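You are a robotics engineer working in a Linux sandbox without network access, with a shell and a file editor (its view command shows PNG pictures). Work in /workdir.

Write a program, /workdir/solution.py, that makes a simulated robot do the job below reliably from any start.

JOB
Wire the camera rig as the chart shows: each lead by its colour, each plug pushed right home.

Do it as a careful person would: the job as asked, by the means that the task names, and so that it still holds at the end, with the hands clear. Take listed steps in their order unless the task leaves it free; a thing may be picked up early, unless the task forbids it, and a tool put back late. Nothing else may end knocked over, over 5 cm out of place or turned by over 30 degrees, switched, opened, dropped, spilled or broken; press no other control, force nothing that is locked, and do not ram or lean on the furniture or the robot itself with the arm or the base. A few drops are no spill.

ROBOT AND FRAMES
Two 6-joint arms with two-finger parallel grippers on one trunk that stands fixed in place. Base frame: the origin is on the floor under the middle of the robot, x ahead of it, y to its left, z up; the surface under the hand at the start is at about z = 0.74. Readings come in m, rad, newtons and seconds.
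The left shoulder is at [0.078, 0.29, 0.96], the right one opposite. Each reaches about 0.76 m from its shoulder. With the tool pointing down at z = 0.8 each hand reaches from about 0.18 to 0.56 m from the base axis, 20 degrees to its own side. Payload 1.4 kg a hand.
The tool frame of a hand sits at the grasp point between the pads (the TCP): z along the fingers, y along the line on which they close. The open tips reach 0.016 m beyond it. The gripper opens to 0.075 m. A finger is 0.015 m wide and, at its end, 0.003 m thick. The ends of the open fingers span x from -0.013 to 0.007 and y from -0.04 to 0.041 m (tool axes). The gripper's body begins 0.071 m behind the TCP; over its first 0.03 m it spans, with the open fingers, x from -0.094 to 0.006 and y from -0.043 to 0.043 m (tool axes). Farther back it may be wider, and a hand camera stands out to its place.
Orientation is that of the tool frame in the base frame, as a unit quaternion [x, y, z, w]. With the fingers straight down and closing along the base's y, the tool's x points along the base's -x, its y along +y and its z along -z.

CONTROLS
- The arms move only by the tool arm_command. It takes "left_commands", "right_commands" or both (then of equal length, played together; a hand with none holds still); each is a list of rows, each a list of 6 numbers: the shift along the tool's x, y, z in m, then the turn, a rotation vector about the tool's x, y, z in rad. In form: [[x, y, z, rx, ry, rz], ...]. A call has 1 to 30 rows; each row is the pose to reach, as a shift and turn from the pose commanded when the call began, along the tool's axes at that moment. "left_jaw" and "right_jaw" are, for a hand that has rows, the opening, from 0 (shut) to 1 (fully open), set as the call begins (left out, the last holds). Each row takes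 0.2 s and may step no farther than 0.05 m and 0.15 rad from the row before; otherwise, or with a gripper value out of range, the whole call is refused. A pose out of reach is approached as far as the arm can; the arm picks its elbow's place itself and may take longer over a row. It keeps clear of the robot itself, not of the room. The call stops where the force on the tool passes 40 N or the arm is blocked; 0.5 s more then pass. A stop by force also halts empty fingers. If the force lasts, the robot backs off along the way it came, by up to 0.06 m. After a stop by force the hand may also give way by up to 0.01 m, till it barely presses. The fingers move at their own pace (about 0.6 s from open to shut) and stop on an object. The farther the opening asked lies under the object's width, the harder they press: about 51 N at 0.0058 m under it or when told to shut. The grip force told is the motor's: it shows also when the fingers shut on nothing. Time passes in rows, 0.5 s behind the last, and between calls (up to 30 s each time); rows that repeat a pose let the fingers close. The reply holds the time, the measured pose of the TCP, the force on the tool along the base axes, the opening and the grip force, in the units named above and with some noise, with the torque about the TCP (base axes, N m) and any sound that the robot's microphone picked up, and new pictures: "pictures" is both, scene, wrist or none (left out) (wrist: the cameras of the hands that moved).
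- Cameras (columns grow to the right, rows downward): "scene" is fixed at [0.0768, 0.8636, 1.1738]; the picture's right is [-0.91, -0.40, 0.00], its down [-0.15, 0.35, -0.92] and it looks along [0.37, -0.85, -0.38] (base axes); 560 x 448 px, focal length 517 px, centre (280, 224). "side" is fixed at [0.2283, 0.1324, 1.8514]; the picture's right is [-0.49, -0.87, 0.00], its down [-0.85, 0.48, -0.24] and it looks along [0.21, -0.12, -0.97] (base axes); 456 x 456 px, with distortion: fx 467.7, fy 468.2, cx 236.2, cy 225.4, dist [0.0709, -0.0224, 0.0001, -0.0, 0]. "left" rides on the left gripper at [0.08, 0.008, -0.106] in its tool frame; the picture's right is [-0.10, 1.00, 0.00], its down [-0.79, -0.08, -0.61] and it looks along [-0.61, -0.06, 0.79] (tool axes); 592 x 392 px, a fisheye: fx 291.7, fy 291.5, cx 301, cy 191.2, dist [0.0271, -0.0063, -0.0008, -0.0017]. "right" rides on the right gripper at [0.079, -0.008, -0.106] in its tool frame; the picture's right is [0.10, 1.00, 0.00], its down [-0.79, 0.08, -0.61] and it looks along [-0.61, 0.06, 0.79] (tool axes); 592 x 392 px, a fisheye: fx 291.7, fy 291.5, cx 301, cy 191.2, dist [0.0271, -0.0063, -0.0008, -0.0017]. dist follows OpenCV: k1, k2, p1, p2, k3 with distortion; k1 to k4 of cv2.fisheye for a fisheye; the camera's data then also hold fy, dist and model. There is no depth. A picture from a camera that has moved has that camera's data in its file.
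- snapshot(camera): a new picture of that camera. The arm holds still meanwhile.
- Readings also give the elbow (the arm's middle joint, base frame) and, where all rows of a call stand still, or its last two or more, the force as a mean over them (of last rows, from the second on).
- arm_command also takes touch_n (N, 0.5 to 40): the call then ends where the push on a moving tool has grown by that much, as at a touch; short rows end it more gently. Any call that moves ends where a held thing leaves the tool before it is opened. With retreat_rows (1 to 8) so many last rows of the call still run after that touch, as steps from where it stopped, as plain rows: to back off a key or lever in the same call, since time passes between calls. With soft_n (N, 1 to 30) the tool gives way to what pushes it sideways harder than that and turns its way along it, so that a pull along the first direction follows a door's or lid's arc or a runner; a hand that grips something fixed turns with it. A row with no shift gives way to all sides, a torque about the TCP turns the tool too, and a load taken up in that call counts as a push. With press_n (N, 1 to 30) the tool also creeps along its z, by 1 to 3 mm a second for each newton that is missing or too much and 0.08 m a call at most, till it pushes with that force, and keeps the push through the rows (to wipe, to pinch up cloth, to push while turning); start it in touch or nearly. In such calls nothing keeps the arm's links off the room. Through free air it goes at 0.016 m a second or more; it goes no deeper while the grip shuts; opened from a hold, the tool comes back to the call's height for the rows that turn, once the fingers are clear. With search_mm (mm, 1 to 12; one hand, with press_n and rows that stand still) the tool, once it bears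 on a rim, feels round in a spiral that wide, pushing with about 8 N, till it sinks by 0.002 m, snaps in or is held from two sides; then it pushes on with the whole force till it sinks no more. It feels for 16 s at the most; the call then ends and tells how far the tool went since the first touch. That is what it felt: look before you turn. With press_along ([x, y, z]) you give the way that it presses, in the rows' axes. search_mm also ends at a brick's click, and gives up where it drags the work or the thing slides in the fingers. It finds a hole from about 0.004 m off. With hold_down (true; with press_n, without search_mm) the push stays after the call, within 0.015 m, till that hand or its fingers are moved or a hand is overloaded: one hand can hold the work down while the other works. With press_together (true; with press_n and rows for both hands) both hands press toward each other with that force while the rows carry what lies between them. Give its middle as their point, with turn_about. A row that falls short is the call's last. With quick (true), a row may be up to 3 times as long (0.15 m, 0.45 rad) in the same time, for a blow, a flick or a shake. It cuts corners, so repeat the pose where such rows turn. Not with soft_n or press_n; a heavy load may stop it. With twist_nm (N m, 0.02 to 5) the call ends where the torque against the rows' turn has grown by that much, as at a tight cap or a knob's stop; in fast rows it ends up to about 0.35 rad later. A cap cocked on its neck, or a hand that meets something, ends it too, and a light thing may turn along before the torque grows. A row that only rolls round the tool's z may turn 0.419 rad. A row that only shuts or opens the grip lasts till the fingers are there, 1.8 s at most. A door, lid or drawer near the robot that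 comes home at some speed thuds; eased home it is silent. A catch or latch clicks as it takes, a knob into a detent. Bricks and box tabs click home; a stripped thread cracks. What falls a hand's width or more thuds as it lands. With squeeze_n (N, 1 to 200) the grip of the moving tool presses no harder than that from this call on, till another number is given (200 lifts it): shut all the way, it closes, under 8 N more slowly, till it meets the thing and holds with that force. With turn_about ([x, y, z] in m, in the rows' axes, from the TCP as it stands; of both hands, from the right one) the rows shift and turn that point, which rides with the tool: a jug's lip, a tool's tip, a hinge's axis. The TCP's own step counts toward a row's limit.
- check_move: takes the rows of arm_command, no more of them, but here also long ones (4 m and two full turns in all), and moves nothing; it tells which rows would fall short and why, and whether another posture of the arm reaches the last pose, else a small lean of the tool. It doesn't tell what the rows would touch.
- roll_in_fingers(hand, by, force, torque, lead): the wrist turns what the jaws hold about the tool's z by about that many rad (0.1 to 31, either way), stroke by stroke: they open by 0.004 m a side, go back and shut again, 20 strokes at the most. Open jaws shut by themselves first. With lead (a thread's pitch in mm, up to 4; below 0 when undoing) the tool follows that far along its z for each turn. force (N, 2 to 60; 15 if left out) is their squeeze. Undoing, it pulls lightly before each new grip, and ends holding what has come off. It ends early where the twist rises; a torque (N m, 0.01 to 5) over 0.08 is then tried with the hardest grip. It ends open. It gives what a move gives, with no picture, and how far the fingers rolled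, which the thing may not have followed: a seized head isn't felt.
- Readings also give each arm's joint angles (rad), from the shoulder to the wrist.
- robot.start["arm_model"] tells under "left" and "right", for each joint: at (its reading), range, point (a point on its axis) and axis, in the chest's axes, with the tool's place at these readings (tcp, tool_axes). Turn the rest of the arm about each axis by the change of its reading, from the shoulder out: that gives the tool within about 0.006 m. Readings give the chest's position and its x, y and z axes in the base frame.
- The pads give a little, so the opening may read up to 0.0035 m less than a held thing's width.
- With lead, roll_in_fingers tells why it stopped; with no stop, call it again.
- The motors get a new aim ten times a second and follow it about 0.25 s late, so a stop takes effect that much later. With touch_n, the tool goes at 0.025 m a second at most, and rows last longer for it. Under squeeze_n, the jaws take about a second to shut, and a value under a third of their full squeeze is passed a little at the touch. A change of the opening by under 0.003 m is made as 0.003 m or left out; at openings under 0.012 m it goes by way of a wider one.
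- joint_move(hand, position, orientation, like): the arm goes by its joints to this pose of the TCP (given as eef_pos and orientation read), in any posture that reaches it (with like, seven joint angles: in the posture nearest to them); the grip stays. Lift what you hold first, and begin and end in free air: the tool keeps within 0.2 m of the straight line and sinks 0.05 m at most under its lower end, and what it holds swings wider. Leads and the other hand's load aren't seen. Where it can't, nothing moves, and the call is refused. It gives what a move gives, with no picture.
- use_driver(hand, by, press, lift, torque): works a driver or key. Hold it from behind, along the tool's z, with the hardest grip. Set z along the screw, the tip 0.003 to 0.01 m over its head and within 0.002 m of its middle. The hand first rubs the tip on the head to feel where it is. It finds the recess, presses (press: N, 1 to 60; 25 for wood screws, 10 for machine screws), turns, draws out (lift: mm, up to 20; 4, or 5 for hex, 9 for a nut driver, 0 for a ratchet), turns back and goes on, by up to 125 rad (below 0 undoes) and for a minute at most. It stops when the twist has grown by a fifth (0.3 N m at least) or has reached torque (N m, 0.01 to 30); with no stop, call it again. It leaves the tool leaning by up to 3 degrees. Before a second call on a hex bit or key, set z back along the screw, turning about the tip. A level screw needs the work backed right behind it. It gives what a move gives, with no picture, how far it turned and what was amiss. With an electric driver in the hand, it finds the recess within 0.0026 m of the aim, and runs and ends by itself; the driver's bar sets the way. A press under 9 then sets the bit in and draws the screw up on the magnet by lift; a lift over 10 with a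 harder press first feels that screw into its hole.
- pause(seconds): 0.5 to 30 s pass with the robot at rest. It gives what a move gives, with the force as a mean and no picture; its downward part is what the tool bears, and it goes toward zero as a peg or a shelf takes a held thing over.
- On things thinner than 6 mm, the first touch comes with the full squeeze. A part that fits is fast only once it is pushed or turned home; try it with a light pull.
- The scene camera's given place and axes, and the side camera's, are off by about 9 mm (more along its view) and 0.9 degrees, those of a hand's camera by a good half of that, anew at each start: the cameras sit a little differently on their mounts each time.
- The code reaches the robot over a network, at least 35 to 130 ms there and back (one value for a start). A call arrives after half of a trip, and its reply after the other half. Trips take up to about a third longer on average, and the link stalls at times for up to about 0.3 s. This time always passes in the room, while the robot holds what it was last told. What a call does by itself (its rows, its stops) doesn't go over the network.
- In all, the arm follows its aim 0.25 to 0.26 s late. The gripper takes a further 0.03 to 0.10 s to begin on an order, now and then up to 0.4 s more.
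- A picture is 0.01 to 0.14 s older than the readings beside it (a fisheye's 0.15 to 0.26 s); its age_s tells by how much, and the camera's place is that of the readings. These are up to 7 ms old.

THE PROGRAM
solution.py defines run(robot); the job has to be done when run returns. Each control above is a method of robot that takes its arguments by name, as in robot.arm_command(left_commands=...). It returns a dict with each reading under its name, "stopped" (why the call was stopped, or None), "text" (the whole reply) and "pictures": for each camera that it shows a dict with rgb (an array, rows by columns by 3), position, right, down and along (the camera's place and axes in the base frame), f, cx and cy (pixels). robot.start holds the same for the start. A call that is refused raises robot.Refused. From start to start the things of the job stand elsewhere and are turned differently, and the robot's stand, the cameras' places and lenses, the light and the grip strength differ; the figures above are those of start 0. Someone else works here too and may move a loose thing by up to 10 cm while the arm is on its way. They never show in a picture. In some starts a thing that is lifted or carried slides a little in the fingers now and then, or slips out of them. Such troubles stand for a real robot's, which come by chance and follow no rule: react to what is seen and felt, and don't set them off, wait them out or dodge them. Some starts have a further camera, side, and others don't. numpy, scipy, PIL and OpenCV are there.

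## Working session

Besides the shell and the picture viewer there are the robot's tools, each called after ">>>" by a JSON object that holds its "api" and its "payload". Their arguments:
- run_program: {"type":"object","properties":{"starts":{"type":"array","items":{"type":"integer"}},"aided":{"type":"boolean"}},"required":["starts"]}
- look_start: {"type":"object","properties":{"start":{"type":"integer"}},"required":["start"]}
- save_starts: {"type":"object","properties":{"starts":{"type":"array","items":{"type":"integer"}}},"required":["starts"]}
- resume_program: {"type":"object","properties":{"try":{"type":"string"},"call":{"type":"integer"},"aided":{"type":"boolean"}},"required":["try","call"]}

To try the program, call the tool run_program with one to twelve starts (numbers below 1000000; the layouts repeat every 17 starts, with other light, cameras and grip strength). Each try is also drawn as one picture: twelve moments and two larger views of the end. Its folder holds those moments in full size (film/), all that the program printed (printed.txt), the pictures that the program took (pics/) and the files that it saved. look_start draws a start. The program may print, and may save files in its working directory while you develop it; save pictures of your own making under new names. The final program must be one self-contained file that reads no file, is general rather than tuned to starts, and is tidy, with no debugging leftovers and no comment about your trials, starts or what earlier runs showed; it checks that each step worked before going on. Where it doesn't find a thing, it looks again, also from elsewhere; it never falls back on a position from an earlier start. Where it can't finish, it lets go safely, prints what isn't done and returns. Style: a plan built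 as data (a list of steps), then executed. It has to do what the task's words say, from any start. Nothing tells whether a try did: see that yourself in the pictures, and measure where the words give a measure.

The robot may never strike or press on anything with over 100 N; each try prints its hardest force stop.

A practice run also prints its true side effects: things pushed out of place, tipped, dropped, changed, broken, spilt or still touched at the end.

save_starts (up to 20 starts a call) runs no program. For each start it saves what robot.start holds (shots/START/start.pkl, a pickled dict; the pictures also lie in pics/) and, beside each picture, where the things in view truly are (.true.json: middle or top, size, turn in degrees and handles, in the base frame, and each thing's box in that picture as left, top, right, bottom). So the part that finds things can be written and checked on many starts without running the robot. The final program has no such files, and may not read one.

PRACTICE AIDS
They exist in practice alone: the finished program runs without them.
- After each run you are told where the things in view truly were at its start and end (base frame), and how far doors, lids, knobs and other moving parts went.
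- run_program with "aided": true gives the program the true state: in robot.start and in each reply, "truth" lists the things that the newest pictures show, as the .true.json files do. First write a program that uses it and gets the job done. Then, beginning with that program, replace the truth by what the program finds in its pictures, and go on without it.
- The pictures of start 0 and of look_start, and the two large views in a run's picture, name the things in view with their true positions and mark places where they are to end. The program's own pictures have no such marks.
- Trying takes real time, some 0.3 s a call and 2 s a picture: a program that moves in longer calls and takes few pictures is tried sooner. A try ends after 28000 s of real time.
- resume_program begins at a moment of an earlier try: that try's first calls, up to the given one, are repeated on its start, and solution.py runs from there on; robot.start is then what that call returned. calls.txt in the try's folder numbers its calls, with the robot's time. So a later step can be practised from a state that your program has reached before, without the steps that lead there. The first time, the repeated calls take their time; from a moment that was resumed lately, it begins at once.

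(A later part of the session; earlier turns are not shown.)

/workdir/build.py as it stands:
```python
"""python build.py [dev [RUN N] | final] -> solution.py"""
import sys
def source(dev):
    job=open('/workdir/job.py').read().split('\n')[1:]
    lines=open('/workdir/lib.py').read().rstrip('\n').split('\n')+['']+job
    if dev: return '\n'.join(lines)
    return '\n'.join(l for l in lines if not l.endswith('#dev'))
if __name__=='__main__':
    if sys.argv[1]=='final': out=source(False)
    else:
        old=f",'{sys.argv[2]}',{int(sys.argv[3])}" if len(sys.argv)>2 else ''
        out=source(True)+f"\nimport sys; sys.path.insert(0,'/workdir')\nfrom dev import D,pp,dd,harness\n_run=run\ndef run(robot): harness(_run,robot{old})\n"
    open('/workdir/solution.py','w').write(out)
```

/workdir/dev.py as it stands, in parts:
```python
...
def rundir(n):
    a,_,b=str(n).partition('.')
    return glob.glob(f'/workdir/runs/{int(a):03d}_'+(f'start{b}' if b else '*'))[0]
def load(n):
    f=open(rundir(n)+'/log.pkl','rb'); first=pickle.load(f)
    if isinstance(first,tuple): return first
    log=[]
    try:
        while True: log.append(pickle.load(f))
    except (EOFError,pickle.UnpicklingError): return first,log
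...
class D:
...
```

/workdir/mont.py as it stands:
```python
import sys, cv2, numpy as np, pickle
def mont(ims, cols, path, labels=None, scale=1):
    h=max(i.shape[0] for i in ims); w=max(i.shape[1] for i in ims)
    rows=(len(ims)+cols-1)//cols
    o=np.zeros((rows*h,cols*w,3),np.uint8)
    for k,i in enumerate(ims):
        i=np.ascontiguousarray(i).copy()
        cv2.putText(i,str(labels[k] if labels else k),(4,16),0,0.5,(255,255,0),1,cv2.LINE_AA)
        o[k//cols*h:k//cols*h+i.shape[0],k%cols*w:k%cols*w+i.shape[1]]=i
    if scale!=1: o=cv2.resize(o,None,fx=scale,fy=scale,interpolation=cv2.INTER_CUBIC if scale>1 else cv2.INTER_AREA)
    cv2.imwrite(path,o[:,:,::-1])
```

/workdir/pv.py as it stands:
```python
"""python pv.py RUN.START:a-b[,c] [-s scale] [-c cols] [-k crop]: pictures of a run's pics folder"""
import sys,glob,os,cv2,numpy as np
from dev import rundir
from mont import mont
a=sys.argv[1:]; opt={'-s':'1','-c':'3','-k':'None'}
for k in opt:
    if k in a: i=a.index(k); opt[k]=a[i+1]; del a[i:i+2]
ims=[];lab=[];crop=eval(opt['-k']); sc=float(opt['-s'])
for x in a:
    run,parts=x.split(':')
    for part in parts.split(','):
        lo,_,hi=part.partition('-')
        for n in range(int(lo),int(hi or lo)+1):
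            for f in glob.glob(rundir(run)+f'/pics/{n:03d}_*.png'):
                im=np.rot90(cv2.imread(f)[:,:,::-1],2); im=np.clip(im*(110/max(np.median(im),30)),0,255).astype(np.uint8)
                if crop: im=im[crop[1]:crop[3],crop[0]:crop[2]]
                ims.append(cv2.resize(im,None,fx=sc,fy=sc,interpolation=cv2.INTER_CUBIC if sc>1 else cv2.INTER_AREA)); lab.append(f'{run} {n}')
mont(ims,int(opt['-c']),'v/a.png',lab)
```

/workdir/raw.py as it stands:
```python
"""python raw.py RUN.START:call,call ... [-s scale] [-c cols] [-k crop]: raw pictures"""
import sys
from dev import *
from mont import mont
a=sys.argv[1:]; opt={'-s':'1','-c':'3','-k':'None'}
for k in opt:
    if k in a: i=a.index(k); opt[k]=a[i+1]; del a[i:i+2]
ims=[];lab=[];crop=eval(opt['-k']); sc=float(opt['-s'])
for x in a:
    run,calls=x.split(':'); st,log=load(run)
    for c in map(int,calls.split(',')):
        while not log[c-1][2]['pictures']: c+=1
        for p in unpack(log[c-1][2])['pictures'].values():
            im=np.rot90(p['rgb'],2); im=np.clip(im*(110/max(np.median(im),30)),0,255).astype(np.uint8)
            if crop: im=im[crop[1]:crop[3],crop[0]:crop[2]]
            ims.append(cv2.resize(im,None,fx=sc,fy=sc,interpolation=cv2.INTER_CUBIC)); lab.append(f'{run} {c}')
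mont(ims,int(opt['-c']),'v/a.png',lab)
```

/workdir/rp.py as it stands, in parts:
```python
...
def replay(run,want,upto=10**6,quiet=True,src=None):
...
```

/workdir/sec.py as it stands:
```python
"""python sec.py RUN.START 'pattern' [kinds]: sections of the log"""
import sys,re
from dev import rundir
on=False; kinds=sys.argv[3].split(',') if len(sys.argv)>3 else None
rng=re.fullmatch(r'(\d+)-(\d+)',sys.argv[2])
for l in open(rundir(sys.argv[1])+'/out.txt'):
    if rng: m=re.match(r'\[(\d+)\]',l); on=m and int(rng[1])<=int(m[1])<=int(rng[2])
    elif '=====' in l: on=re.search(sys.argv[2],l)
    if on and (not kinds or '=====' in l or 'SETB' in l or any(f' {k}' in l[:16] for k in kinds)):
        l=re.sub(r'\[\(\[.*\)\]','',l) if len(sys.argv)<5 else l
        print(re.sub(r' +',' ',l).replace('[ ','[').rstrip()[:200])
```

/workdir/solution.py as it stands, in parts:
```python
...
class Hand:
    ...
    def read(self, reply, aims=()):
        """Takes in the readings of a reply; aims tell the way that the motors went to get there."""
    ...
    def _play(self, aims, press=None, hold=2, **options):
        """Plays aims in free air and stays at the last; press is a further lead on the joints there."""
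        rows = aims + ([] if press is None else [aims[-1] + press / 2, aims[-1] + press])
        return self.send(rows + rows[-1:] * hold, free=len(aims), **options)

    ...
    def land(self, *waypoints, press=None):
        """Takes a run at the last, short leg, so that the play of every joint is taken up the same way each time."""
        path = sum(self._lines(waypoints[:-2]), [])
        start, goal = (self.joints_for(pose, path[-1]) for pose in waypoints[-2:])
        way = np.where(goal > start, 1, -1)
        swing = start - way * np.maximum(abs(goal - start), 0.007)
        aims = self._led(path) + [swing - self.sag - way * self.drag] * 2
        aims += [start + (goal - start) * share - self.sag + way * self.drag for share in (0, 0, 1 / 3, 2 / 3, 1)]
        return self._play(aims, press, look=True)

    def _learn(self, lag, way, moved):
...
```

>>> {"api": "resume_program", "payload": {"try": "029_start116", "call": 259, "aided": true}}

```text
start 116: the program ran to its end; ended at 667 s after 35 calls; force stops 0; side effects: none; picture: runs/031_start116/film.png
truly, at the start (base frame, m): white lead middle [0.393, 0.365, 0.743]; white plug middle [0.481, 0.448, 0.747], turned -59.0 degrees; white plug middle [0.507, 0.406, 0.747], turned -59.0 degrees; red lead middle [0.341, 0.201, 0.744]; red plug middle [0.425, 0.286, 0.746], turned -55.0 degrees; red plug middle [0.449, 0.244, 0.746], turned -60.0 degrees; green lead middle [0.294, 0.115, 0.744]; green plug middle [0.406, 0.137, 0.746], turned -94.0 degrees; green plug middle [0.414, 0.092, 0.746], turned -88.0 degrees; yellow lead middle [0.388, 0.044, 0.744]; yellow plug middle [0.498, 0.097, 0.746], turned -80.0 degrees; yellow plug middle [0.507, 0.047, 0.746], turned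 -80.0 degrees; purple lead middle [0.364, -0.015, 0.743]; purple plug middle [0.485, -0.019, 0.746], turned -104.0 degrees; purple plug middle [0.473, -0.067, 0.746], turned -104.0 degrees; black lead middle [0.364, -0.19, 0.743]
truly, at the end (base frame, m): white lead middle [0.41, 0.339, 0.762]; white plug middle [0.525, 0.385, 0.781], turned -90.0 degrees; white plug middle [0.525, 0.295, 0.781], turned -90.0 degrees; red lead middle [0.383, 0.145, 0.751]; red plug middle [0.426, 0.274, 0.746], turned -40.0 degrees; red plug middle [0.523, 0.121, 0.781], turned -90.0 degrees; green lead middle [0.382, 0.053, 0.753]; green plug middle [0.418, 0.194, 0.746], turned -33.0 degrees; green plug middle [0.523, 0.016, 0.781], turned -90.0 degrees; yellow lead middle [0.416, -0.013, 0.762]; yellow plug middle [0.525, 0.079, 0.781], turned -90.0 degrees; yellow plug middle [0.525, -0.098, 0.781], turned -90.0 degrees; purple lead middle [0.411, -0.085, 0.76]; purple plug middle [0.525, -0.026, 0.781], turned -90.0 degrees; purple plug middle [0.525, -0.143, 0.781], turned -90.0 degrees; black lead middle [0.409, -0.229, 0.761]
 -1.2]
[9] seat RECORDER/CAM B 18 [-0.7  0.1 -0.6  1.8 -3.0  2.7] 0.98 1.0 [-0.7 -0.8]
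[10] seat RECORDER/CAM B 12 [-1.3 -0.1 -0.2 -0.1 -0.7  0.5] 0.79 1.0 [-1.3 -1.4]
truth [([0.522, 0.194, 0.779], -88.0, 94), ([0.523, 0.016, 0.781], -90.0, 90)]
[14] push -1.5 15 [ 1.0  0.6  0.6 -0.1 -0.1  0.1] nose [ 6.5  0.1 -0.0] [-0.1  0.0  0.1] [ 2.0 -1.3  3.0] [([0.522, 0.195, 0.779], -91.0, 94), ([0.523, 0.016, 0.781], -90.0, 90)] [] 
[15] push -2.5 15 [ 1.3 -0.1 -0.2 -0.0 -0.3  0.1] nose [ 6.4  0.2 -0.0] [-0.1  0.2  0.0] [ 2.8 -0.0  0.9] [([0.522, 0.195, 0.779], -91.0, 94), ([0.523, 0.016, 0.781], -90.0, 90)] [] 
[16] push -3.5 15 [ 1.0 -0.1 -0.1 -0.0 -0.2  0.1] nose [ 6.4  0.1 -0.0] [-0.1  0.3  0.0] [ 6.2 -1.5  1.4] [([0.522, 0.195, 0.779], -91.0, 94), ([0.523, 0.016, 0.781], -90.0, 90)] [] 
[17] push -5.0 15 [ 1.4 -0.2  0.1 -0.1 -0.3  0.1] nose [ 5.2  0.2 -0.2] [-0.1  0.7  0.0] [7.8 0.6 2.0] [([0.521, 0.195, 0.779], -91.0, 94), ([0.523, 0.016, 0.781], -90.0, 90)] [] 
[18]   !! arm_command ['head pan, tilt: [0.014, 1.068]', 'heard: pop']
[18] push -7.0 9 [ 2.1  0.4  0.8  0.3 -0.3  0.1] nose [-83.4   9.4 -38.1] [ 3.0 19.5 -1.1] [2.0 1.0 3.2] [([0.523, 0.016, 0.781], -90.0, 90)] ['pop'] 
[22] seat RECORDER/CAM A 19 [ 0.4 -0.1 -0.7 -0.2  0.4  0.1] 0.99 1.0 [0.5 0.4]
[23] seat RECORDER/CAM A 18 [ 0.1  0.2 -0.5  0.6  1.2  0.2] 0.99 1.0 [0.1 0.0]
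[24] seat RECORDER/CAM A 13 [-0.4 -0.1 -0.1  0.1  2.2 -0.2] 0.94 1.0 [-0.2 -0.4]
truth [([0.523, 0.245, 0.782], -90.0, 88), ([0.523, 0.121, 0.781], -90.0, 90)]
[28] push -1.5 11 [ 0.5  0.5  0.1 -0.0 -0.1  0.1] nose [ 7.4 -0.0 -0.1] [-0.0  0.1  0.0] [ 2.5  0.4 -1.0] [([0.523, 0.245, 0.782], -91.0, 89), ([0.523, 0.121, 0.781], -90.0, 90)] ['pop'] 
[29] push -2.5 11 [ 1.4 -0.0 -0.2 -0.0 -0.3  0.0] nose [ 7.4  0.1 -0.0] [-0.1  0.2  0.1] [ 4.5 -0.5 -0.2] [([0.523, 0.245, 0.782], -90.0, 89), ([0.523, 0.121, 0.781], -90.0, 90)] ['pop'] 
[30] push -3.5 11 [ 1.0 -0.1 -0.1 -0.0 -0.2  0.0] nose [ 7.3  0.1 -0.1] [-0.0  0.3  0.1] [ 5.8 -0.3  0.7] [([0.523, 0.245, 0.782], -90.0, 88), ([0.523, 0.121, 0.781], -90.0, 90)] ['pop'] 
[31] push -5.0 11 [ 1.6 -0.2 -0.1 -0.1 -0.4  0.1] nose [ 6.2  0.1 -0.1] [-0.0  0.9  0.1] [7.4 0.3 1.7] [([0.522, 0.245, 0.782], -90.0, 88), ([0.523, 0.121, 0.781], -90.0, 90)] ['pop'] 
[32]   !! arm_command ['head pan, tilt: [0.014, 1.068]', 'heard: pop']
[32] push -7.0 8 [ 1.4 -0.2  0.9 -0.0 -0.5 -0.0] nose [-104.4    7.4  -38.4] [ 1.8 24.7 -0.5] [ 0.0  0.7 -0.4] [([0.523, 0.121, 0.781], -90.0, 90)] ['pop', 'pop']
```

```bash
cd /workdir && python pulltest.py 108 "RECORDER/CAM B" && python pv.py 29.108:$(ls runs/029_start108/pics | grep png | tail -9 | cut -c1-3 | tr '\n' ',' | sed 's/,$//') -s 0.8 -c 3
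```

```text
(no output)
```

>>> {"api": "resume_program", "payload": {"try": "029_start108", "call": 431, "aided": true}}

```text
start 108: the program ran to its end; ended at 1118 s after 21 calls; force stops 0; side effects: none; picture: runs/032_start108/film.png
truly, at the start (base frame, m): white lead middle [0.382, 0.366, 0.743]; white plug middle [0.503, 0.366, 0.747], turned -102.0 degrees; white plug middle [0.492, 0.317, 0.747], turned -102.0 degrees; red lead middle [0.363, 0.26, 0.743]; red plug middle [0.482, 0.25, 0.746], turned -107.0 degrees; red plug middle [0.467, 0.202, 0.746], turned -107.0 degrees; green lead middle [0.337, 0.05, 0.743]; green plug middle [0.431, 0.123, 0.746], turned -66.0 degrees; green plug middle [0.452, 0.078, 0.746], turned -65.0 degrees; yellow lead middle [0.279, 0.023, 0.746]; yellow plug middle [0.397, 0.013, 0.747], turned -106.0 degrees; yellow plug middle [0.385, -0.042, 0.746], turned -114.0 degrees; purple lead middle [0.382, -0.143, 0.747]; purple plug middle [0.472, -0.075, 0.747], turned 133.0 degrees; purple plug middle [0.497, -0.112, 0.746], turned 102.0 degrees; black lead middle [0.392, -0.214, 0.744]
truly, at the end (base frame, m): white lead middle [0.41, 0.338, 0.761]; white plug middle [0.525, 0.385, 0.781], turned -90.0 degrees; white plug middle [0.525, 0.295, 0.781], turned -90.0 degrees; red lead middle [0.411, 0.183, 0.762]; red plug middle [0.523, 0.245, 0.781], turned -90.0 degrees; red plug middle [0.523, 0.121, 0.781], turned -90.0 degrees; green lead middle [0.442, 0.052, 0.765]; green plug middle [0.417, 0.203, 0.748], turned -48.0 degrees; green plug middle [0.523, 0.017, 0.781], turned -93.0 degrees; yellow lead middle [0.446, 0.004, 0.786]; yellow plug middle [0.525, 0.078, 0.781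], turned -89.0 degrees; yellow plug middle [0.525, -0.098, 0.781], turned -91.0 degrees; purple lead middle [0.424, -0.102, 0.768]; purple plug middle [0.525, -0.026, 0.781], turned 91.0 degrees; purple plug middle [0.525, -0.143, 0.781], turned 90.0 degrees; black lead middle [0.42, -0.19, 0.761]
[5] rig left mount [ 2.5  2.5  2.6 -0.1  0.1 -0.2] 0.8 21 [565.9  -1.9 805.7  -0.0   0.0   0.2]
[6] cal 0 [0.0 0.0 0.0 0.0 0.0 0.0]
[7] cal 24 [ 4.2  3.6  3.3  0.9  1.2 -0.1]
[8] seat RECORDER/CAM B 15 [ 0.1 -0.7 -0.6 -1.5 -1.9  3.2] 0.99 1.0 [0.1 0.0]
[9] seat RECORDER/CAM B 18 [ 0.4 -0.2 -0.7  0.8 -2.3  3.6] 1.0 1.0 [0.4 0.2]
[10] seat RECORDER/CAM B 14 [-0.9 -0.3  0.0  0.1  1.1  2.8] 0.96 1.0 [-0.9 -1.0]
truth [([0.523, 0.193, 0.781], -86.0, 90), ([0.523, 0.016, 0.781], -92.0, 90)]
[14] push -1.5 16 [ 0.6  0.2  0.2 -0.0 -0.1  0.1] nose [ 6.9 -0.0 -0.1] [-0.1  0.1  0.2] [ 3.6 -0.7 -0.6] [([0.523, 0.195, 0.781], -90.0, 91), ([0.523, 0.016, 0.781], -92.0, 90)] [] 
[15] push -2.5 16 [ 1.7  0.0  0.2  0.0 -0.4  0.1] nose [ 6.8 -0.0 -0.1] [-0.2  0.2  0.2] [ 4.6 -0.9  0.1] [([0.523, 0.195, 0.781], -90.0, 91), ([0.523, 0.016, 0.781], -92.0, 90)] [] 
[16] push -3.5 16 [ 0.9 -0.1  0.3 -0.1 -0.2  0.1] nose [ 6.8 -0.0 -0.1] [-0.3  0.2  0.3] [ 5.9 -0.3  0.5] [([0.523, 0.195, 0.781], -90.0, 91), ([0.523, 0.016, 0.781], -92.0, 90)] [] 
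[17] push -5.0 16 [ 1.3 -0.3  0.2 -0.1 -0.3  0.1] nose [ 5.7 -0.1 -0.2] [-0.4  0.5  0.4] [ 9.5 -0.9  1.0] [([0.522, 0.195, 0.781], -89.0, 91), ([0.523, 0.016, 0.781], -92.0, 90)] [] 
[18]   !! arm_command ['heard: pop']
[18] push -7.0 9 [ 1.6 -0.8 -0.3 -0.1 -0.4 -0.1] nose [-93.1   5.1 -39.1] [ 1.1 21.5 -1.2] [ 3.1 -1.5  1.1] [([0.523, 0.017, 0.781], -93.0, 90)] ['pop']
```

View /workdir/v/a.png

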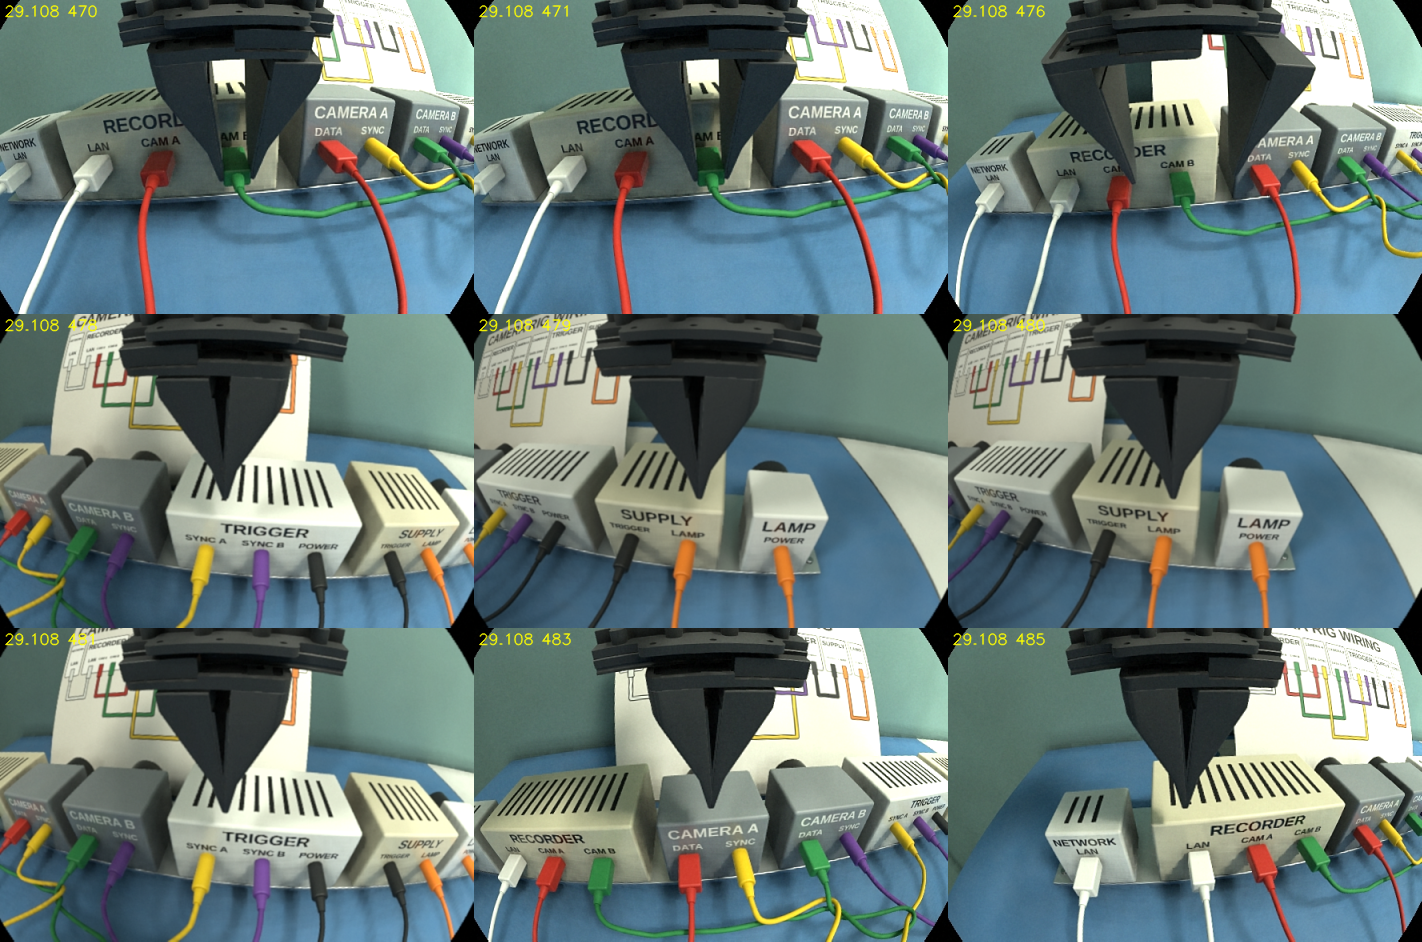

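```bash
cd /workdir && cp old/final29.py solution.py && cat > endview.py <<'E'
"""python endview.py RUN: for each start the last pictures that show the right end of the rig from the check"""
import sys,glob,json,cv2,numpy as np
from mont import mont
ims=[];lab=[]
for d in sorted(glob.glob(f'runs/{int(sys.argv[1]):03d}_*'),key=lambda d:int(d.split('start')[1])):
    fs=sorted(glob.glob(d+'/pics/*_right.json'))
    last=[(f,json.load(open(f))) for f in fs[-8:]]
    last=[(f,j) for f,j in last if j['position'][2]>0.9 and j['position'][0]>0.38][-3:]
    f,j=min(last,key=lambda x:x[1]['position'][1])
    im=np.rot90(cv2.imread(f[:-4]+'png')[:,:,::-1],2); im=np.clip(im*(110/max(np.median(im),30)),0,255).astype(np.uint8)
    ims.append(im[190:380,40:480]); lab.append(d.split('start')[1]+' '+f[-14:-11])
mont(ims,3,'v/a.png',lab)
E
python endview.py 29; python sec.py 28.26 217-268 | cut -c1-210
```

```text
[217] note 8 [0.0 -0.8 0.5 -0.3 0.0 0.1] wh(-71,401,50 s1.32 c0.00 v0.00 t22) wh(-47,378,69 s1.39 c0.00 v0.00 t22)
[217] ===== white RECORDER/LAN [-46.7 377.6 -34.8 0.0 0.0 68.7] try 1
[218] note 9 [-0.2 -0.4 -0.1 -0.1 0.1 0.0] wh(-47,378,67 s1.34 c0.00 v0.00 t6) wh(-71,399,51 s1.26 c0.00 v0.00 t5)
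[219] pick 4 [0.0 0.0 0.0 0.0 0.0 0.0] plug [-46.5 377.9 -34.7 -0.2 0.1 65.8] 0.94 off [-0.6 -1.1 20.5 -0.1 0.1 0.9] [-0.8 0.3 0.6]
[220] pick 4 [0.0 0.0 0.0 0.0 0.0 0.0] plug [-46.8 377.9 -34.0 -0.2 -0.0 66.2] 0.87 off [0.1 -0.4 -1.0 0.0 0.2 -0.3] [-1.3 0.0 3.4]
[220] pick 4 [0.0 0.0 0.0 0.0 0.0 0.0] plug [-45.9 379.2 -35.4 -0.2 0.4 65.9] 0.9 off [-0.6 -1.8 0.2 0.2 -0.2 -0.0] [-1.3 0.0 3.4]
[221] width 0.0162 54.0
[221] held 4 [-0.2 0.5 0.7 -0.1 -0.1 0.5] 0.86 0.86 nominal [1.5 0.4 0.8 -0.1 0.0 0.5]
[221] way [-44.2 378.5 -30.4] top -6
[222] grip 10 [0.4 0.3 -0.6 0.4 -0.1 0.1] change [-0.2 -0.2 -0.6 0.1 1.5 -0.2] 0.95 0.0162
[223] grip 14 [-0.7 -0.1 -0.3 -0.1 0.1 -0.0] rear 0.3 0.61 0.0162
[223] land [0.0 -0.3] lag [-1.3 -0.6] lead [0.9 0.4] nose [-9.7 -1.7 -1.5] [-1.9 0.1 -0.1]
[224] grip 18 [-0.6 0.3 -0.2 -0.0 0.1 -0.1] rear 0.2 0.61 0.0161
[224] land [0.0 -0.3] lag [0.6 2.0] lead [0.5 -0.9] nose [2.7 0.5 1.1] [-2.6 0.1 0.1]
[224] at [0.7 2.3]
[225] push 7.5 20 [-1.1 -0.1 -0.3 0.1 0.3 -0.2] nose [0.3 0.6 2.3] [-0.0 -0.2 -0.5] [-6.6 1.0 -2.1] []
[227] grip 13 [0.5 0.1 0.2 -0.1 -0.1 0.0] rear 0.2 0.72 0.0161
[227] land [0.0 -0.3] lag [0.3 -0.4] lead [0.3 -0.7] nose [-1.0 0.4 -0.1] [-4.8 -0.2 2.7]
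[227] at [0.4 -0.6]
[228] push 7.5 18 [-1.0 -0.2 -0.1 0.0 0.2 -0.1] nose [0.4 0.4 -0.3] [0.3 0.5 -0.3] [-8.6 -0.4 1.1] []
[230] grip 13 [0.4 0.3 -0.0 0.0 -0.1 0.1] rear 0.2 0.94 0.0161
[230] land [-0.1 0.4] lag [-0.0 -0.9] lead [0.3 -0.0] nose [0.2 0.3 -0.3] [-3.9 0.1 1.0]
[230] at [0.3 -0.2]
[231] push 7.5 15 [-0.6 0.2 0.3 0.1 0.1 -0.1] nose [1.2 0.1 1.6] [-0.0 -0.0 -0.3] [-5.8 -0.3 -2.0] []
[232] push 30 13 [0.4 -0.1 -0.3 0.0 -0.1 0.0] nose [5.4 0.3 3.2] [0.4 -1.1 -0.8] [-1.0 -1.3 -1.4] []
[233] !! arm_command ['stopped in row 5 (left hand): the arm was blocked; the commanded pose is now the measured ']
[233] push 33 14 [0.3 -0.1 -0.3 0.0 -0.1 -0.0] nose [5.8 0.2 3.2] [0.5 -1.0 -0.8] [0.1 -0.2 -3.4] [] row 5
[234] !! arm_command ['stopped in row 5 (left hand): the arm was blocked; the commanded pose is now the measured ']
[234] push 36 13 [0.1 -0.2 -0.3 -0.1 -0.1 0.1] nose [5.7 0.3 3.2] [0.4 -0.8 -0.5] [-0.0 0.2 -5.2] [] row 5
[238] grip 15 [-0.1 0.2 -0.2 -0.0 0.0 -0.0] rear 0.2 0.81 0.0161
[238] land [-0.2 0.7] lag [-0.0 3.5] lead [0.3 -2.5] nose [0.9 -0.1 3.9] [-3.6 0.5 -0.2]
[238] at [-0.1 4.4]
[239] push 7.5 20 [-1.2 0.0 -0.1 0.1 0.3 -0.1] nose [0.6 0.1 4.3] [0.0 -0.6 -0.2] [-4.0 0.1 -3.6] []
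[241] grip 13 [0.5 -0.0 0.1 -0.1 -0.1 0.1] rear 0.3 0.76 0.0161
[241] land [-0.2 0.7] lag [-1.4 -1.1] lead [1.3 -1.8] nose [-1.9 -1.6 0.1] [-2.8 -0.1 0.8]
[241] at [-1.7 -0.8]
[242] push 7.5 17 [-0.7 0.1 -0.0 0.1 0.2 -0.0] nose [0.0 -1.7 -0.8] [-0.3 0.3 -0.6] [-5.3 0.5 -0.2] []
[244] grip 13 [0.5 -0.1 0.2 -0.0 -0.1 0.0] rear 0.1 0.78 0.0161
[244] land [-0.2 0.7] lag [0.3 2.1] lead [1.1 -3.2] nose [2.6 0.1 3.3] [-3.9 0.2 -0.0]
[244] at [0.2 4.5]
[245] push 7.5 20 [-1.2 0.1 0.1 0.0 0.3 -0.1] nose [0.4 0.1 4.5] [-0.2 -0.6 -0.4] [-6.7 0.2 -1.3] []
[247] grip 13 [0.8 -0.2 -0.0 -0.0 -0.2 -0.0] rear 0.3 0.74 0.0161
[247] land [-0.2 0.7] lag [-0.2 -3.0] lead [1.2 -1.1] nose [-2.6 -0.6 -1.8] [-3.3 0.2 0.6]
[247] at [-0.7 -3.0]
[248] push 7.5 17 [-0.8 -0.0 0.0 0.1 0.2 -0.0] nose [0.1 -0.8 -3.0] [-0.2 0.4 -0.5] [-5.4 0.1 0.9] []
[250] grip 13 [0.8 0.1 0.0 0.0 -0.2 0.1] rear 0.1 0.75 0.0161
[250] land [-0.2 0.7] lag [-0.3 2.2] lead [1.4 -2.7] nose [2.1 -0.1 3.5] [-3.2 0.5 -0.1]
[250] at [0.0 4.4]
[251] push 7.5 20 [-1.3 0.2 -0.1 0.0 0.3 -0.1] nose [0.2 0.0 4.4] [-0.2 -0.8 -0.5] [-3.8 0.5 -0.4] []
[253] grip 13 [0.6 -0.1 0.1 -0.1 -0.1 0.1] rear 0.3 0.74 0.0161
[253] land [-0.2 0.7] lag [-0.5 -2.2] lead [1.7 -1.1] nose [-1.9 -0.7 -1.0] [-4.1 -0.1 1.0]
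[253] at [-0.8 -1.9]
[254] push 7.5 17 [-1.0 0.2 0.0 0.1 0.2 -0.0] nose [0.0 -0.8 -1.9] [-0.1 0.3 -0.2] [-6.3 0.0 1.1] []
[256] grip 13 [0.8 0.0 0.2 0.1 -0.2 -0.1] rear 0.2 0.72 0.0161
[256] land [-0.2 0.7] lag [0.2 1.9] lead [1.6 -2.5] nose [2.2 -0.0 3.5] [-3.4 0.4 1.1]
[256] at [0.1 4.5]
[257] push 7.5 17 [-0.8 -0.1 0.0 -0.0 0.2 -0.1] nose [0.1 0.1 4.5] [-0.0 -0.4 -0.5] [-5.9 -0.6 -3.8] []
[259] grip 13 [0.5 -0.1 0.1 -0.1 -0.1 0.1] rear 0.2 0.97 0.0161
[259] land [-0.2 0.7] lag [-0.4 0.3] lead [1.9 -2.7] nose [-1.7 -0.6 1.5] [-6.0 0.4 2.4]
[259] at [-0.7 0.7]
[260] push 7.5 20 [-1.0 -0.2 -0.2 0.1 0.3 -0.1] nose [0.1 -0.6 0.7] [-0.2 0.1 -0.3] [-6.5 -0.3 1.6] []
[261] SETBACK insert the plug does not go in
[262] put down [-56.0 345.5 -34.8 0.0 0.0 19.6]
[262] way [-67.1 296.0 3.2] top 3
[267] note 6 [1.2 0.1 0.4 0.0 -0.5 0.2]
[268] note 8 [0.0 -0.6 0.6 -0.2 -0.0 0.1] wh(-62,350,38 s1.21 c0.20 v0.00 t22) wh(-94,366,36 s1.23 c0.00 v0.00 t22)
[268] ===== white NETWORK/LAN [-94.0 366.1 -34.8 0.0 0.0 35.9] try 1
```

View /workdir/v/a.png

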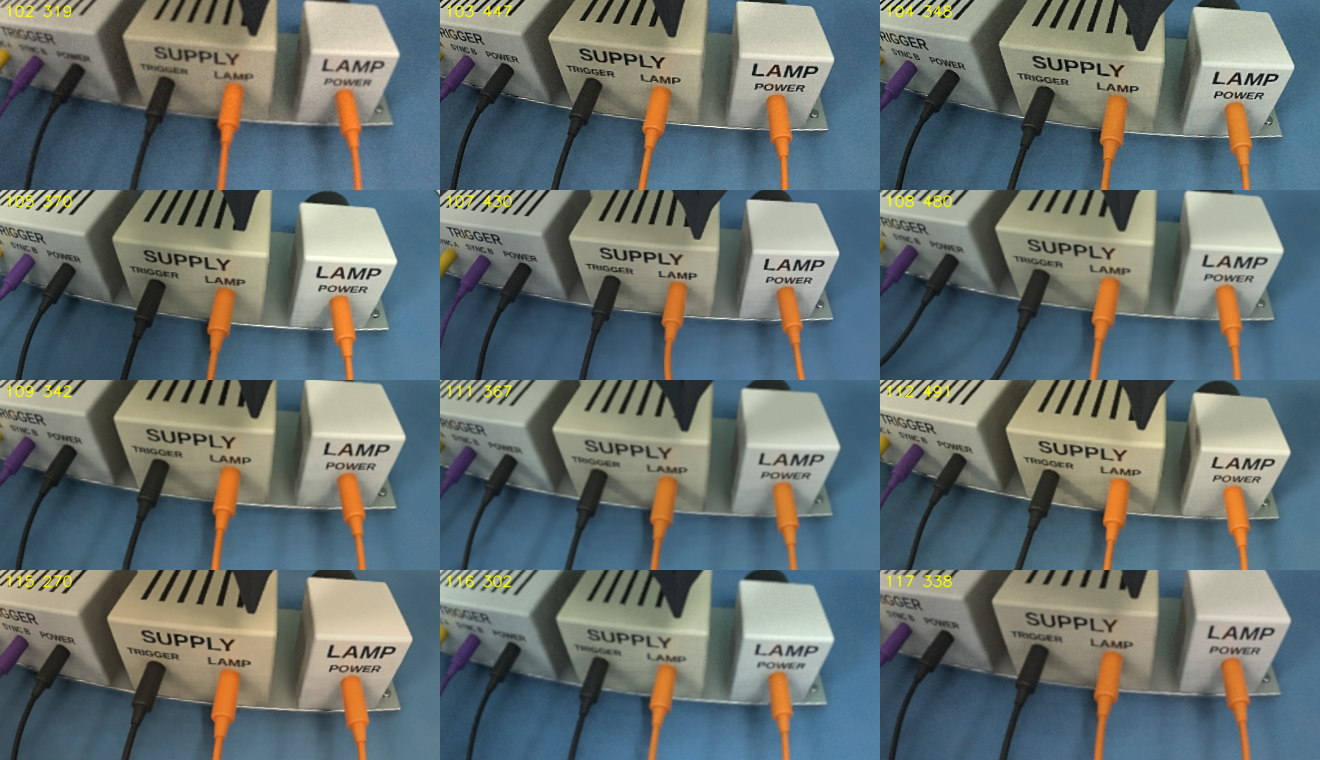

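```bash
cd /workdir && cat rp.py && cat an7.py | head -50
```

```text
"""python rp.py RUN "[calls]" [crop] [scale] [cols]: replays a run with its own code and draws views"""
import sys, io, contextlib
from dev import *
from mont import mont
def replay(run,want,upto=10**6,quiet=True,src=None):
    g={'__name__':'x'}; exec(compile(src or open(rundir(run)+'/solution.py').read(),'sol','exec'),g)
    D.store=want; D.views=[]
    try:
        with contextlib.redirect_stdout(io.StringIO() if quiet else sys.stdout): harness(g['_run'],None,run,upto)
    except EOFError as e:
        tb=e.__traceback__
        while tb:
            if 'job' in tb.tb_frame.f_locals: g['JOB']=tb.tb_frame.f_locals['job']
            tb=tb.tb_next
    return g
if __name__=='__main__':
    idx=eval(sys.argv[2]); crop=eval(sys.argv[3]) if len(sys.argv)>3 else None
    sc=float(sys.argv[4]) if len(sys.argv)>4 else (2.5 if crop else 1)
    g=replay(sys.argv[1],lambda i,t:i in idx,max(idx)); F=g['Front']()
    V=list({i:(i,t,v,p) for i,t,v,p in D.views}.values())
    mont([show(v,p,sc,crop,front=F) for i,t,v,p in V],int(sys.argv[5]) if len(sys.argv)>5 else 3,'v/a.png',[f'{i} {t}' for i,t,v,p in V])
"""feel/push/seat statistics"""
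import sys,re,glob,collections
import numpy as np
np.set_printoptions(suppress=True,precision=2,linewidth=200)
F=collections.defaultdict(list); N=collections.defaultdict(list); S=collections.defaultdict(list)
for run in sys.argv[1:]:
  for d in sorted(glob.glob(f'runs/{int(run):03d}_*'),key=lambda d:int(d.split('start')[1])):
    seq=None
    for l in open(d+'/out.txt'):
        m=re.match(r'\[(\d+)\] ===== (\w+) (.*?) \[',l)
        if m: seq=[]; N[m[2]].append((d.split('start')[1],m[1],m[3],seq))
        m=re.match(r'\[(\d+)\] push ([\d.]+) .* nose \[([^]]*)\] \[([^]]*)\]',l)
        if m: seq.append((float(m[2]),np.array(m[3].split(),float),np.array(m[4].split(),float),'snap' in l))
        m=re.match(r'\[(\d+)\] seat (\D+) (\d+) \[([^]]*)\] ([\d.]+) ([\d.]+)',l)
        if m and float(m[6])>.5 and float(m[5])>.5: S[m[2]].append(np.array(m[4].split(),float))
for c,L in N.items():
    L=[x for x in L if x[3]]
    if not L: continue
    print(c,len(L),'feels',sorted(collections.Counter(sum(p[0]<10 for p in x[3]) for x in L).items()),'pushes',sorted(collections.Counter(sum(p[0]>10 for p in x[3]) for x in L).items()))
    ok=np.array([[p for p in x[3] if p[0]<10][-1][1] for x in L if x[3][-1][0]>10]); print('   entered at',ok.mean(0),ok.std(0))
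    e=np.array([np.r_[x[3][-1][1],x[3][-1][2]] for x in L if x[3][-1][0]>10]); print('   end',e.mean(0),e.std(0),'min',np.sort(e[:,0])[:4])
    for x in L:
        if sum(p[0]<10 for p in x[3])>2 or sum(p[0]>10 for p in x[3])>2: print('     ',x[:3],' '.join((f'({p[1][1]},{p[1][2]})' if p[0]<10 else f'P{p[1][0]}/{p[2][1]}'+'*'*p[3]) for p in x[3]))
for s,v in S.items(): v=np.array(v); print(s.ljust(16),len(v),v[:,0].mean().round(2),v[:,0].std().round(2),np.sort(v[:,0])[:5],'yaw',np.sort(abs(v[:,5]))[-4:])
```

```bash
cd /workdir && cat > an10.py <<'E'
"""python an10.py RUN.START a b: joint-level view of landings"""
import sys,re
from rp import *
run,a,b=sys.argv[1],int(sys.argv[2]),int(sys.argv[3])
src=open(rundir(run)+'/solution.py').read()
src=src.replace("        return self._play(aims, press, look=True)\n","""        q0=self.q; m0=self.motors
        view=self._play(aims, press, look=True)
        if %d<=len(D.robot.log)<=%d: print(len(D.robot.log),'step',(goal-start)*1e3,'from',(q0-goal)*1e3,'err',(self.q-goal)*1e3,'press',None if press is None else press*1e3,'\\n      drag',self.drag*1e3,'sag',self.sag*1e3,'q',goal*57.3,file=sys.stderr)
        return view
"""%(a,b))
replay(run,None,b,src=src)
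E
time python an10.py 28.26 223 260
```

```text
223 step [ -2.5  12.0 -20.5   8.2  -1.1  -2.2] from [  -7.2  100.0 -239.3  503.0  -81.8   16.6] err [ 1.5  0.0  2.5 -1.9 -2.9 -1.1] press None 
      drag [ 6.4 13.5  6.4  5.3  5.7  5.9] sag [-1.2 11.1 -5.7  1.3  4.4  1.8] q [ 14.8  35.7 104.2  14.5  96.1  14.7]
224 step [ -2.3  12.2 -21.0   8.6  -1.1  -2.1] from [  9.5 -26.2  50.9 -21.7  -2.5   6.2] err [-1.5  2.0 -7.9  1.5 -3.1 -5.5] press [ -2.6  -4.0  -9.3 -46.5   7.9  -0.4] 
      drag [ 6.4 13.5  6.4  5.3  5.7  5.9] sag [-1.2 11.1 -5.7  1.3  4.4  1.8] q [ 14.3  37.2 101.4  15.6  96.1  14.3]
227 step [ -2.3  12.2 -21.2   8.7  -1.0  -2.1] from [ -1.7 -12.0   5.4   7.0  -7.3 -10.2] err [ 1.0 -2.4 -4.9 22.5 -2.9 -4.7] press [ -2.6  -4.0  -9.2 -47.0   7.9  -0.0] 
      drag [ 6.4 13.5  6.4  5.3  5.7  5.9] sag [-1.2 11.1 -5.7  1.3  4.4  1.8] q [ 14.3  38.0 100.6  15.4  96.2  14.4]
230 step [ -2.3  12.2 -21.1   8.7  -1.1  -2.1] from [-0.1  2.9 -9.9 19.8 -2.2 -7.2] err [-0.1 -0.9  0.2  7.1 -4.1 -3.5] press [ -2.6  -4.0  -9.2 -46.8   7.8  -0.0] 
      drag [ 6.4 13.5  6.4  5.3  5.7  5.9] sag [-1.2 11.1 -5.7  1.3  4.4  1.8] q [ 14.3  37.7 100.8  15.5  96.3  14.4]
238 step [ -2.3  12.3 -21.1   8.6  -1.1  -2.1] from [  18.3 -114.7  170.5  -75.6   10.2   14.5] err [  1.1 -11.5   6.6  -3.9   1.3  -1.9] press [ -2.6  -4.0  -9.5 -47.4   8.6  -0.0] 
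      drag [ 6.4 13.5  6.4  5.3  5.7  5.9] sag [-1.2 11.1 -5.7  1.3  4.4  1.8] q [ 14.4  37.6 100.7  16.0  96.2  14.5]
241 step [ -2.3  12.2 -21.2   8.8  -1.1  -2.1] from [  0.8 -19.8  12.0   1.4   0.5  -5.5] err [ 1.6 -9.5  5.8 11.5 -9.5 -5.8] press [ -2.6  -4.0  -9.2 -47.1   7.9  -0.1] 
      drag [ 6.4 13.5  6.4  5.3  5.7  5.9] sag [-1.2 11.1 -5.7  1.3  4.4  1.8] q [ 14.4  38.1 100.5  15.4  96.2  14.5]
244 step [ -2.3  12.2 -21.0   8.6  -1.1  -2.1] from [  2.6  -0.1   2.1   3.2 -11.9  -7.1] err [-0.7 -7.3 -3.2  5.9 -5.9 -4.3] press [ -2.6  -4.0  -9.2 -46.4   7.7  -0.4] 
      drag [ 6.4 13.5  6.4  5.3  5.7  5.9] sag [-1.2 11.1 -5.7  1.3  4.4  1.8] q [ 14.3  37.6 101.0  15.4  96.2  14.4]
247 step [ -2.3  12.2 -21.2   8.8  -1.0  -2.1] from [  0.2 -21.7   9.8   5.8  -6.4  -8.5] err [ 1.9 -9.4  9.3 10.2 -7.9 -2.9] press [ -2.6  -4.0  -9.2 -47.2   7.9  -0.1] 
      drag [ 6.4 13.5  6.4  5.3  5.7  5.9] sag [-1.2 11.1 -5.7  1.3  4.4  1.8] q [ 14.2  38.4 100.3  15.2  96.2  14.3]
250 step [ -2.3  12.2 -21.0   8.6  -1.1  -2.1] from [  0.9   3.2   3.8  -0.1 -10.9  -4.3] err [  0.6 -10.2   5.3  -2.3  -6.3  -4.4] press [ -2.6  -4.0  -9.2 -46.3   7.7  -0.2] 
      drag [ 6.4 13.5  6.4  5.3  5.7  5.9] sag [-1.2 11.1 -5.7  1.3  4.4  1.8] q [ 14.2  37.5 101.0  15.6  96.2  14.4]
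253 step [ -2.3  12.2 -21.2   8.8  -1.0  -2.1] from [  1.2 -22.5  19.2  -7.3  -5.7  -6.9] err [ 4.4 -6.2  3.7 14.4 -3.3 -1.0] press [ -2.6  -4.0  -9.2 -47.0   7.9  -0.1] 
      drag [ 6.4 13.5  6.4  5.3  5.7  5.9] sag [-1.2 11.1 -5.7  1.3  4.4  1.8] q [ 14.2  38.1 100.5  15.3  96.2  14.3]
256 step [ -2.3  12.2 -21.1   8.6  -1.0  -2.1] from [ 3.9  3.8 -2.4  7.8 -5.9  1.5] err [ 0.8 -6.8 -2.0  6.3 -6.0 -5.6] press [ -2.6  -4.0  -9.2 -46.4   7.7  -0.3] 
      drag [ 6.4 13.5  6.4  5.3  5.7  5.9] sag [-1.2 11.1 -5.7  1.3  4.4  1.8] q [ 14.2  37.5 100.9  15.5  96.2  14.3]
259 step [ -2.3  12.2 -21.2   8.8  -1.0  -2.1] from [  2.3 -18.9   7.0   9.5  -2.9  -8.9] err [  2.3 -11.9   3.2  15.3  -8.3  -1.3] press [ -2.6  -4.0  -9.2 -47.2   7.9  -0.1] 
      drag [ 6.4 13.5  6.4  5.3  5.7  5.9] sag [-1.2 11.1 -5.7  1.3  4.4  1.8] q [ 14.1  38.2 100.4  15.4  96.1  14.3]

real	1m37.202s
user	1m37.487s
sys	0m1.098s
```

```bash
cd /workdir && grep -n "^\[2\(2[2-9]\|3[0-9]\|4[0-5]\)\]" runs/028_start26/out.txt | grep -v " grip \| at " | cut -c1-260; python raw.py 28.26:224,225,227,228,230,231,232,234,236,238,241,244 -s 2.2 -c 6 -k "(235,130,345,280)"
```

```text
292:[223] land [ 0.0 -0.3] lag [-1.3 -0.6] lead [0.9 0.4] nose [-9.7 -1.7 -1.5] [-1.9  0.1 -0.1]
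294:[224] land [ 0.0 -0.3] lag [0.6 2.0] lead [ 0.5 -0.9] nose [2.7 0.5 1.1] [-2.6  0.1  0.1]
296:[225] push 7.5 20 [-1.1 -0.1 -0.3  0.1  0.3 -0.2] nose [0.3 0.6 2.3] [-0.0 -0.2 -0.5] [-6.6  1.0 -2.1] [([0.515, 0.195, 0.783], -91.0, 86)] [] 
298:[227] land [ 0.0 -0.3] lag [ 0.3 -0.4] lead [ 0.3 -0.7] nose [-1.0  0.4 -0.1] [-4.8 -0.2  2.7]
300:[228] push 7.5 18 [-1.0 -0.2 -0.1  0.0  0.2 -0.1] nose [ 0.4  0.4 -0.3] [ 0.3  0.5 -0.3] [-8.6 -0.4  1.1] [([0.514, 0.195, 0.781], -91.0, 85)] [] 
302:[230] land [-0.1  0.4] lag [-0.0 -0.9] lead [ 0.3 -0.0] nose [ 0.2  0.3 -0.3] [-3.9  0.1  1.0]
304:[231] push 7.5 15 [-0.6  0.2  0.3  0.1  0.1 -0.1] nose [1.2 0.1 1.6] [-0.0 -0.0 -0.3] [-5.8 -0.3 -2.0] [([0.515, 0.195, 0.783], -91.0, 86)] [] 
305:[232] push 30 13 [ 0.4 -0.1 -0.3  0.0 -0.1  0.0] nose [5.4 0.3 3.2] [ 0.4 -1.1 -0.8] [-1.0 -1.3 -1.4] [([0.519, 0.195, 0.784], -91.0, 84)] [] 
306:[233]   !! arm_command ['stopped in row 5 (left hand): the arm was blocked; the commanded pose is now the measured ']
307:[233] push 33 14 [ 0.3 -0.1 -0.3  0.0 -0.1 -0.0] nose [5.8 0.2 3.2] [ 0.5 -1.0 -0.8] [ 0.1 -0.2 -3.4] [([0.519, 0.195, 0.784], -91.0, 84)] [] row 5
308:[234]   !! arm_command ['stopped in row 5 (left hand): the arm was blocked; the commanded pose is now the measured ']
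309:[234] push 36 13 [ 0.1 -0.2 -0.3 -0.1 -0.1  0.1] nose [5.7 0.3 3.2] [ 0.4 -0.8 -0.5] [-0.0  0.2 -5.2] [([0.519, 0.195, 0.784], -91.0, 84)] [] row 5
311:[238] land [-0.2  0.7] lag [-0.0  3.5] lead [ 0.3 -2.5] nose [ 0.9 -0.1  3.9] [-3.6  0.5 -0.2]
313:[239] push 7.5 20 [-1.2  0.0 -0.1  0.1  0.3 -0.1] nose [0.6 0.1 4.3] [ 0.0 -0.6 -0.2] [-4.0  0.1 -3.6] [([0.515, 0.195, 0.784], -90.0, 83)] [] 
315:[241] land [-0.2  0.7] lag [-1.4 -1.1] lead [ 1.3 -1.8] nose [-1.9 -1.6  0.1] [-2.8 -0.1  0.8]
317:[242] push 7.5 17 [-0.7  0.1 -0.0  0.1  0.2 -0.0] nose [ 0.0 -1.7 -0.8] [-0.3  0.3 -0.6] [-5.3  0.5 -0.2] [([0.512, 0.193, 0.781], -91.0, 82)] [] 
319:[244] land [-0.2  0.7] lag [0.3 2.1] lead [ 1.1 -3.2] nose [2.6 0.1 3.3] [-3.9  0.2 -0.0]
321:[245] push 7.5 20 [-1.2  0.1  0.1  0.0  0.3 -0.1] nose [0.4 0.1 4.5] [-0.2 -0.6 -0.4] [-6.7  0.2 -1.3] [([0.515, 0.195, 0.784], -90.0, 83)] [] 
```

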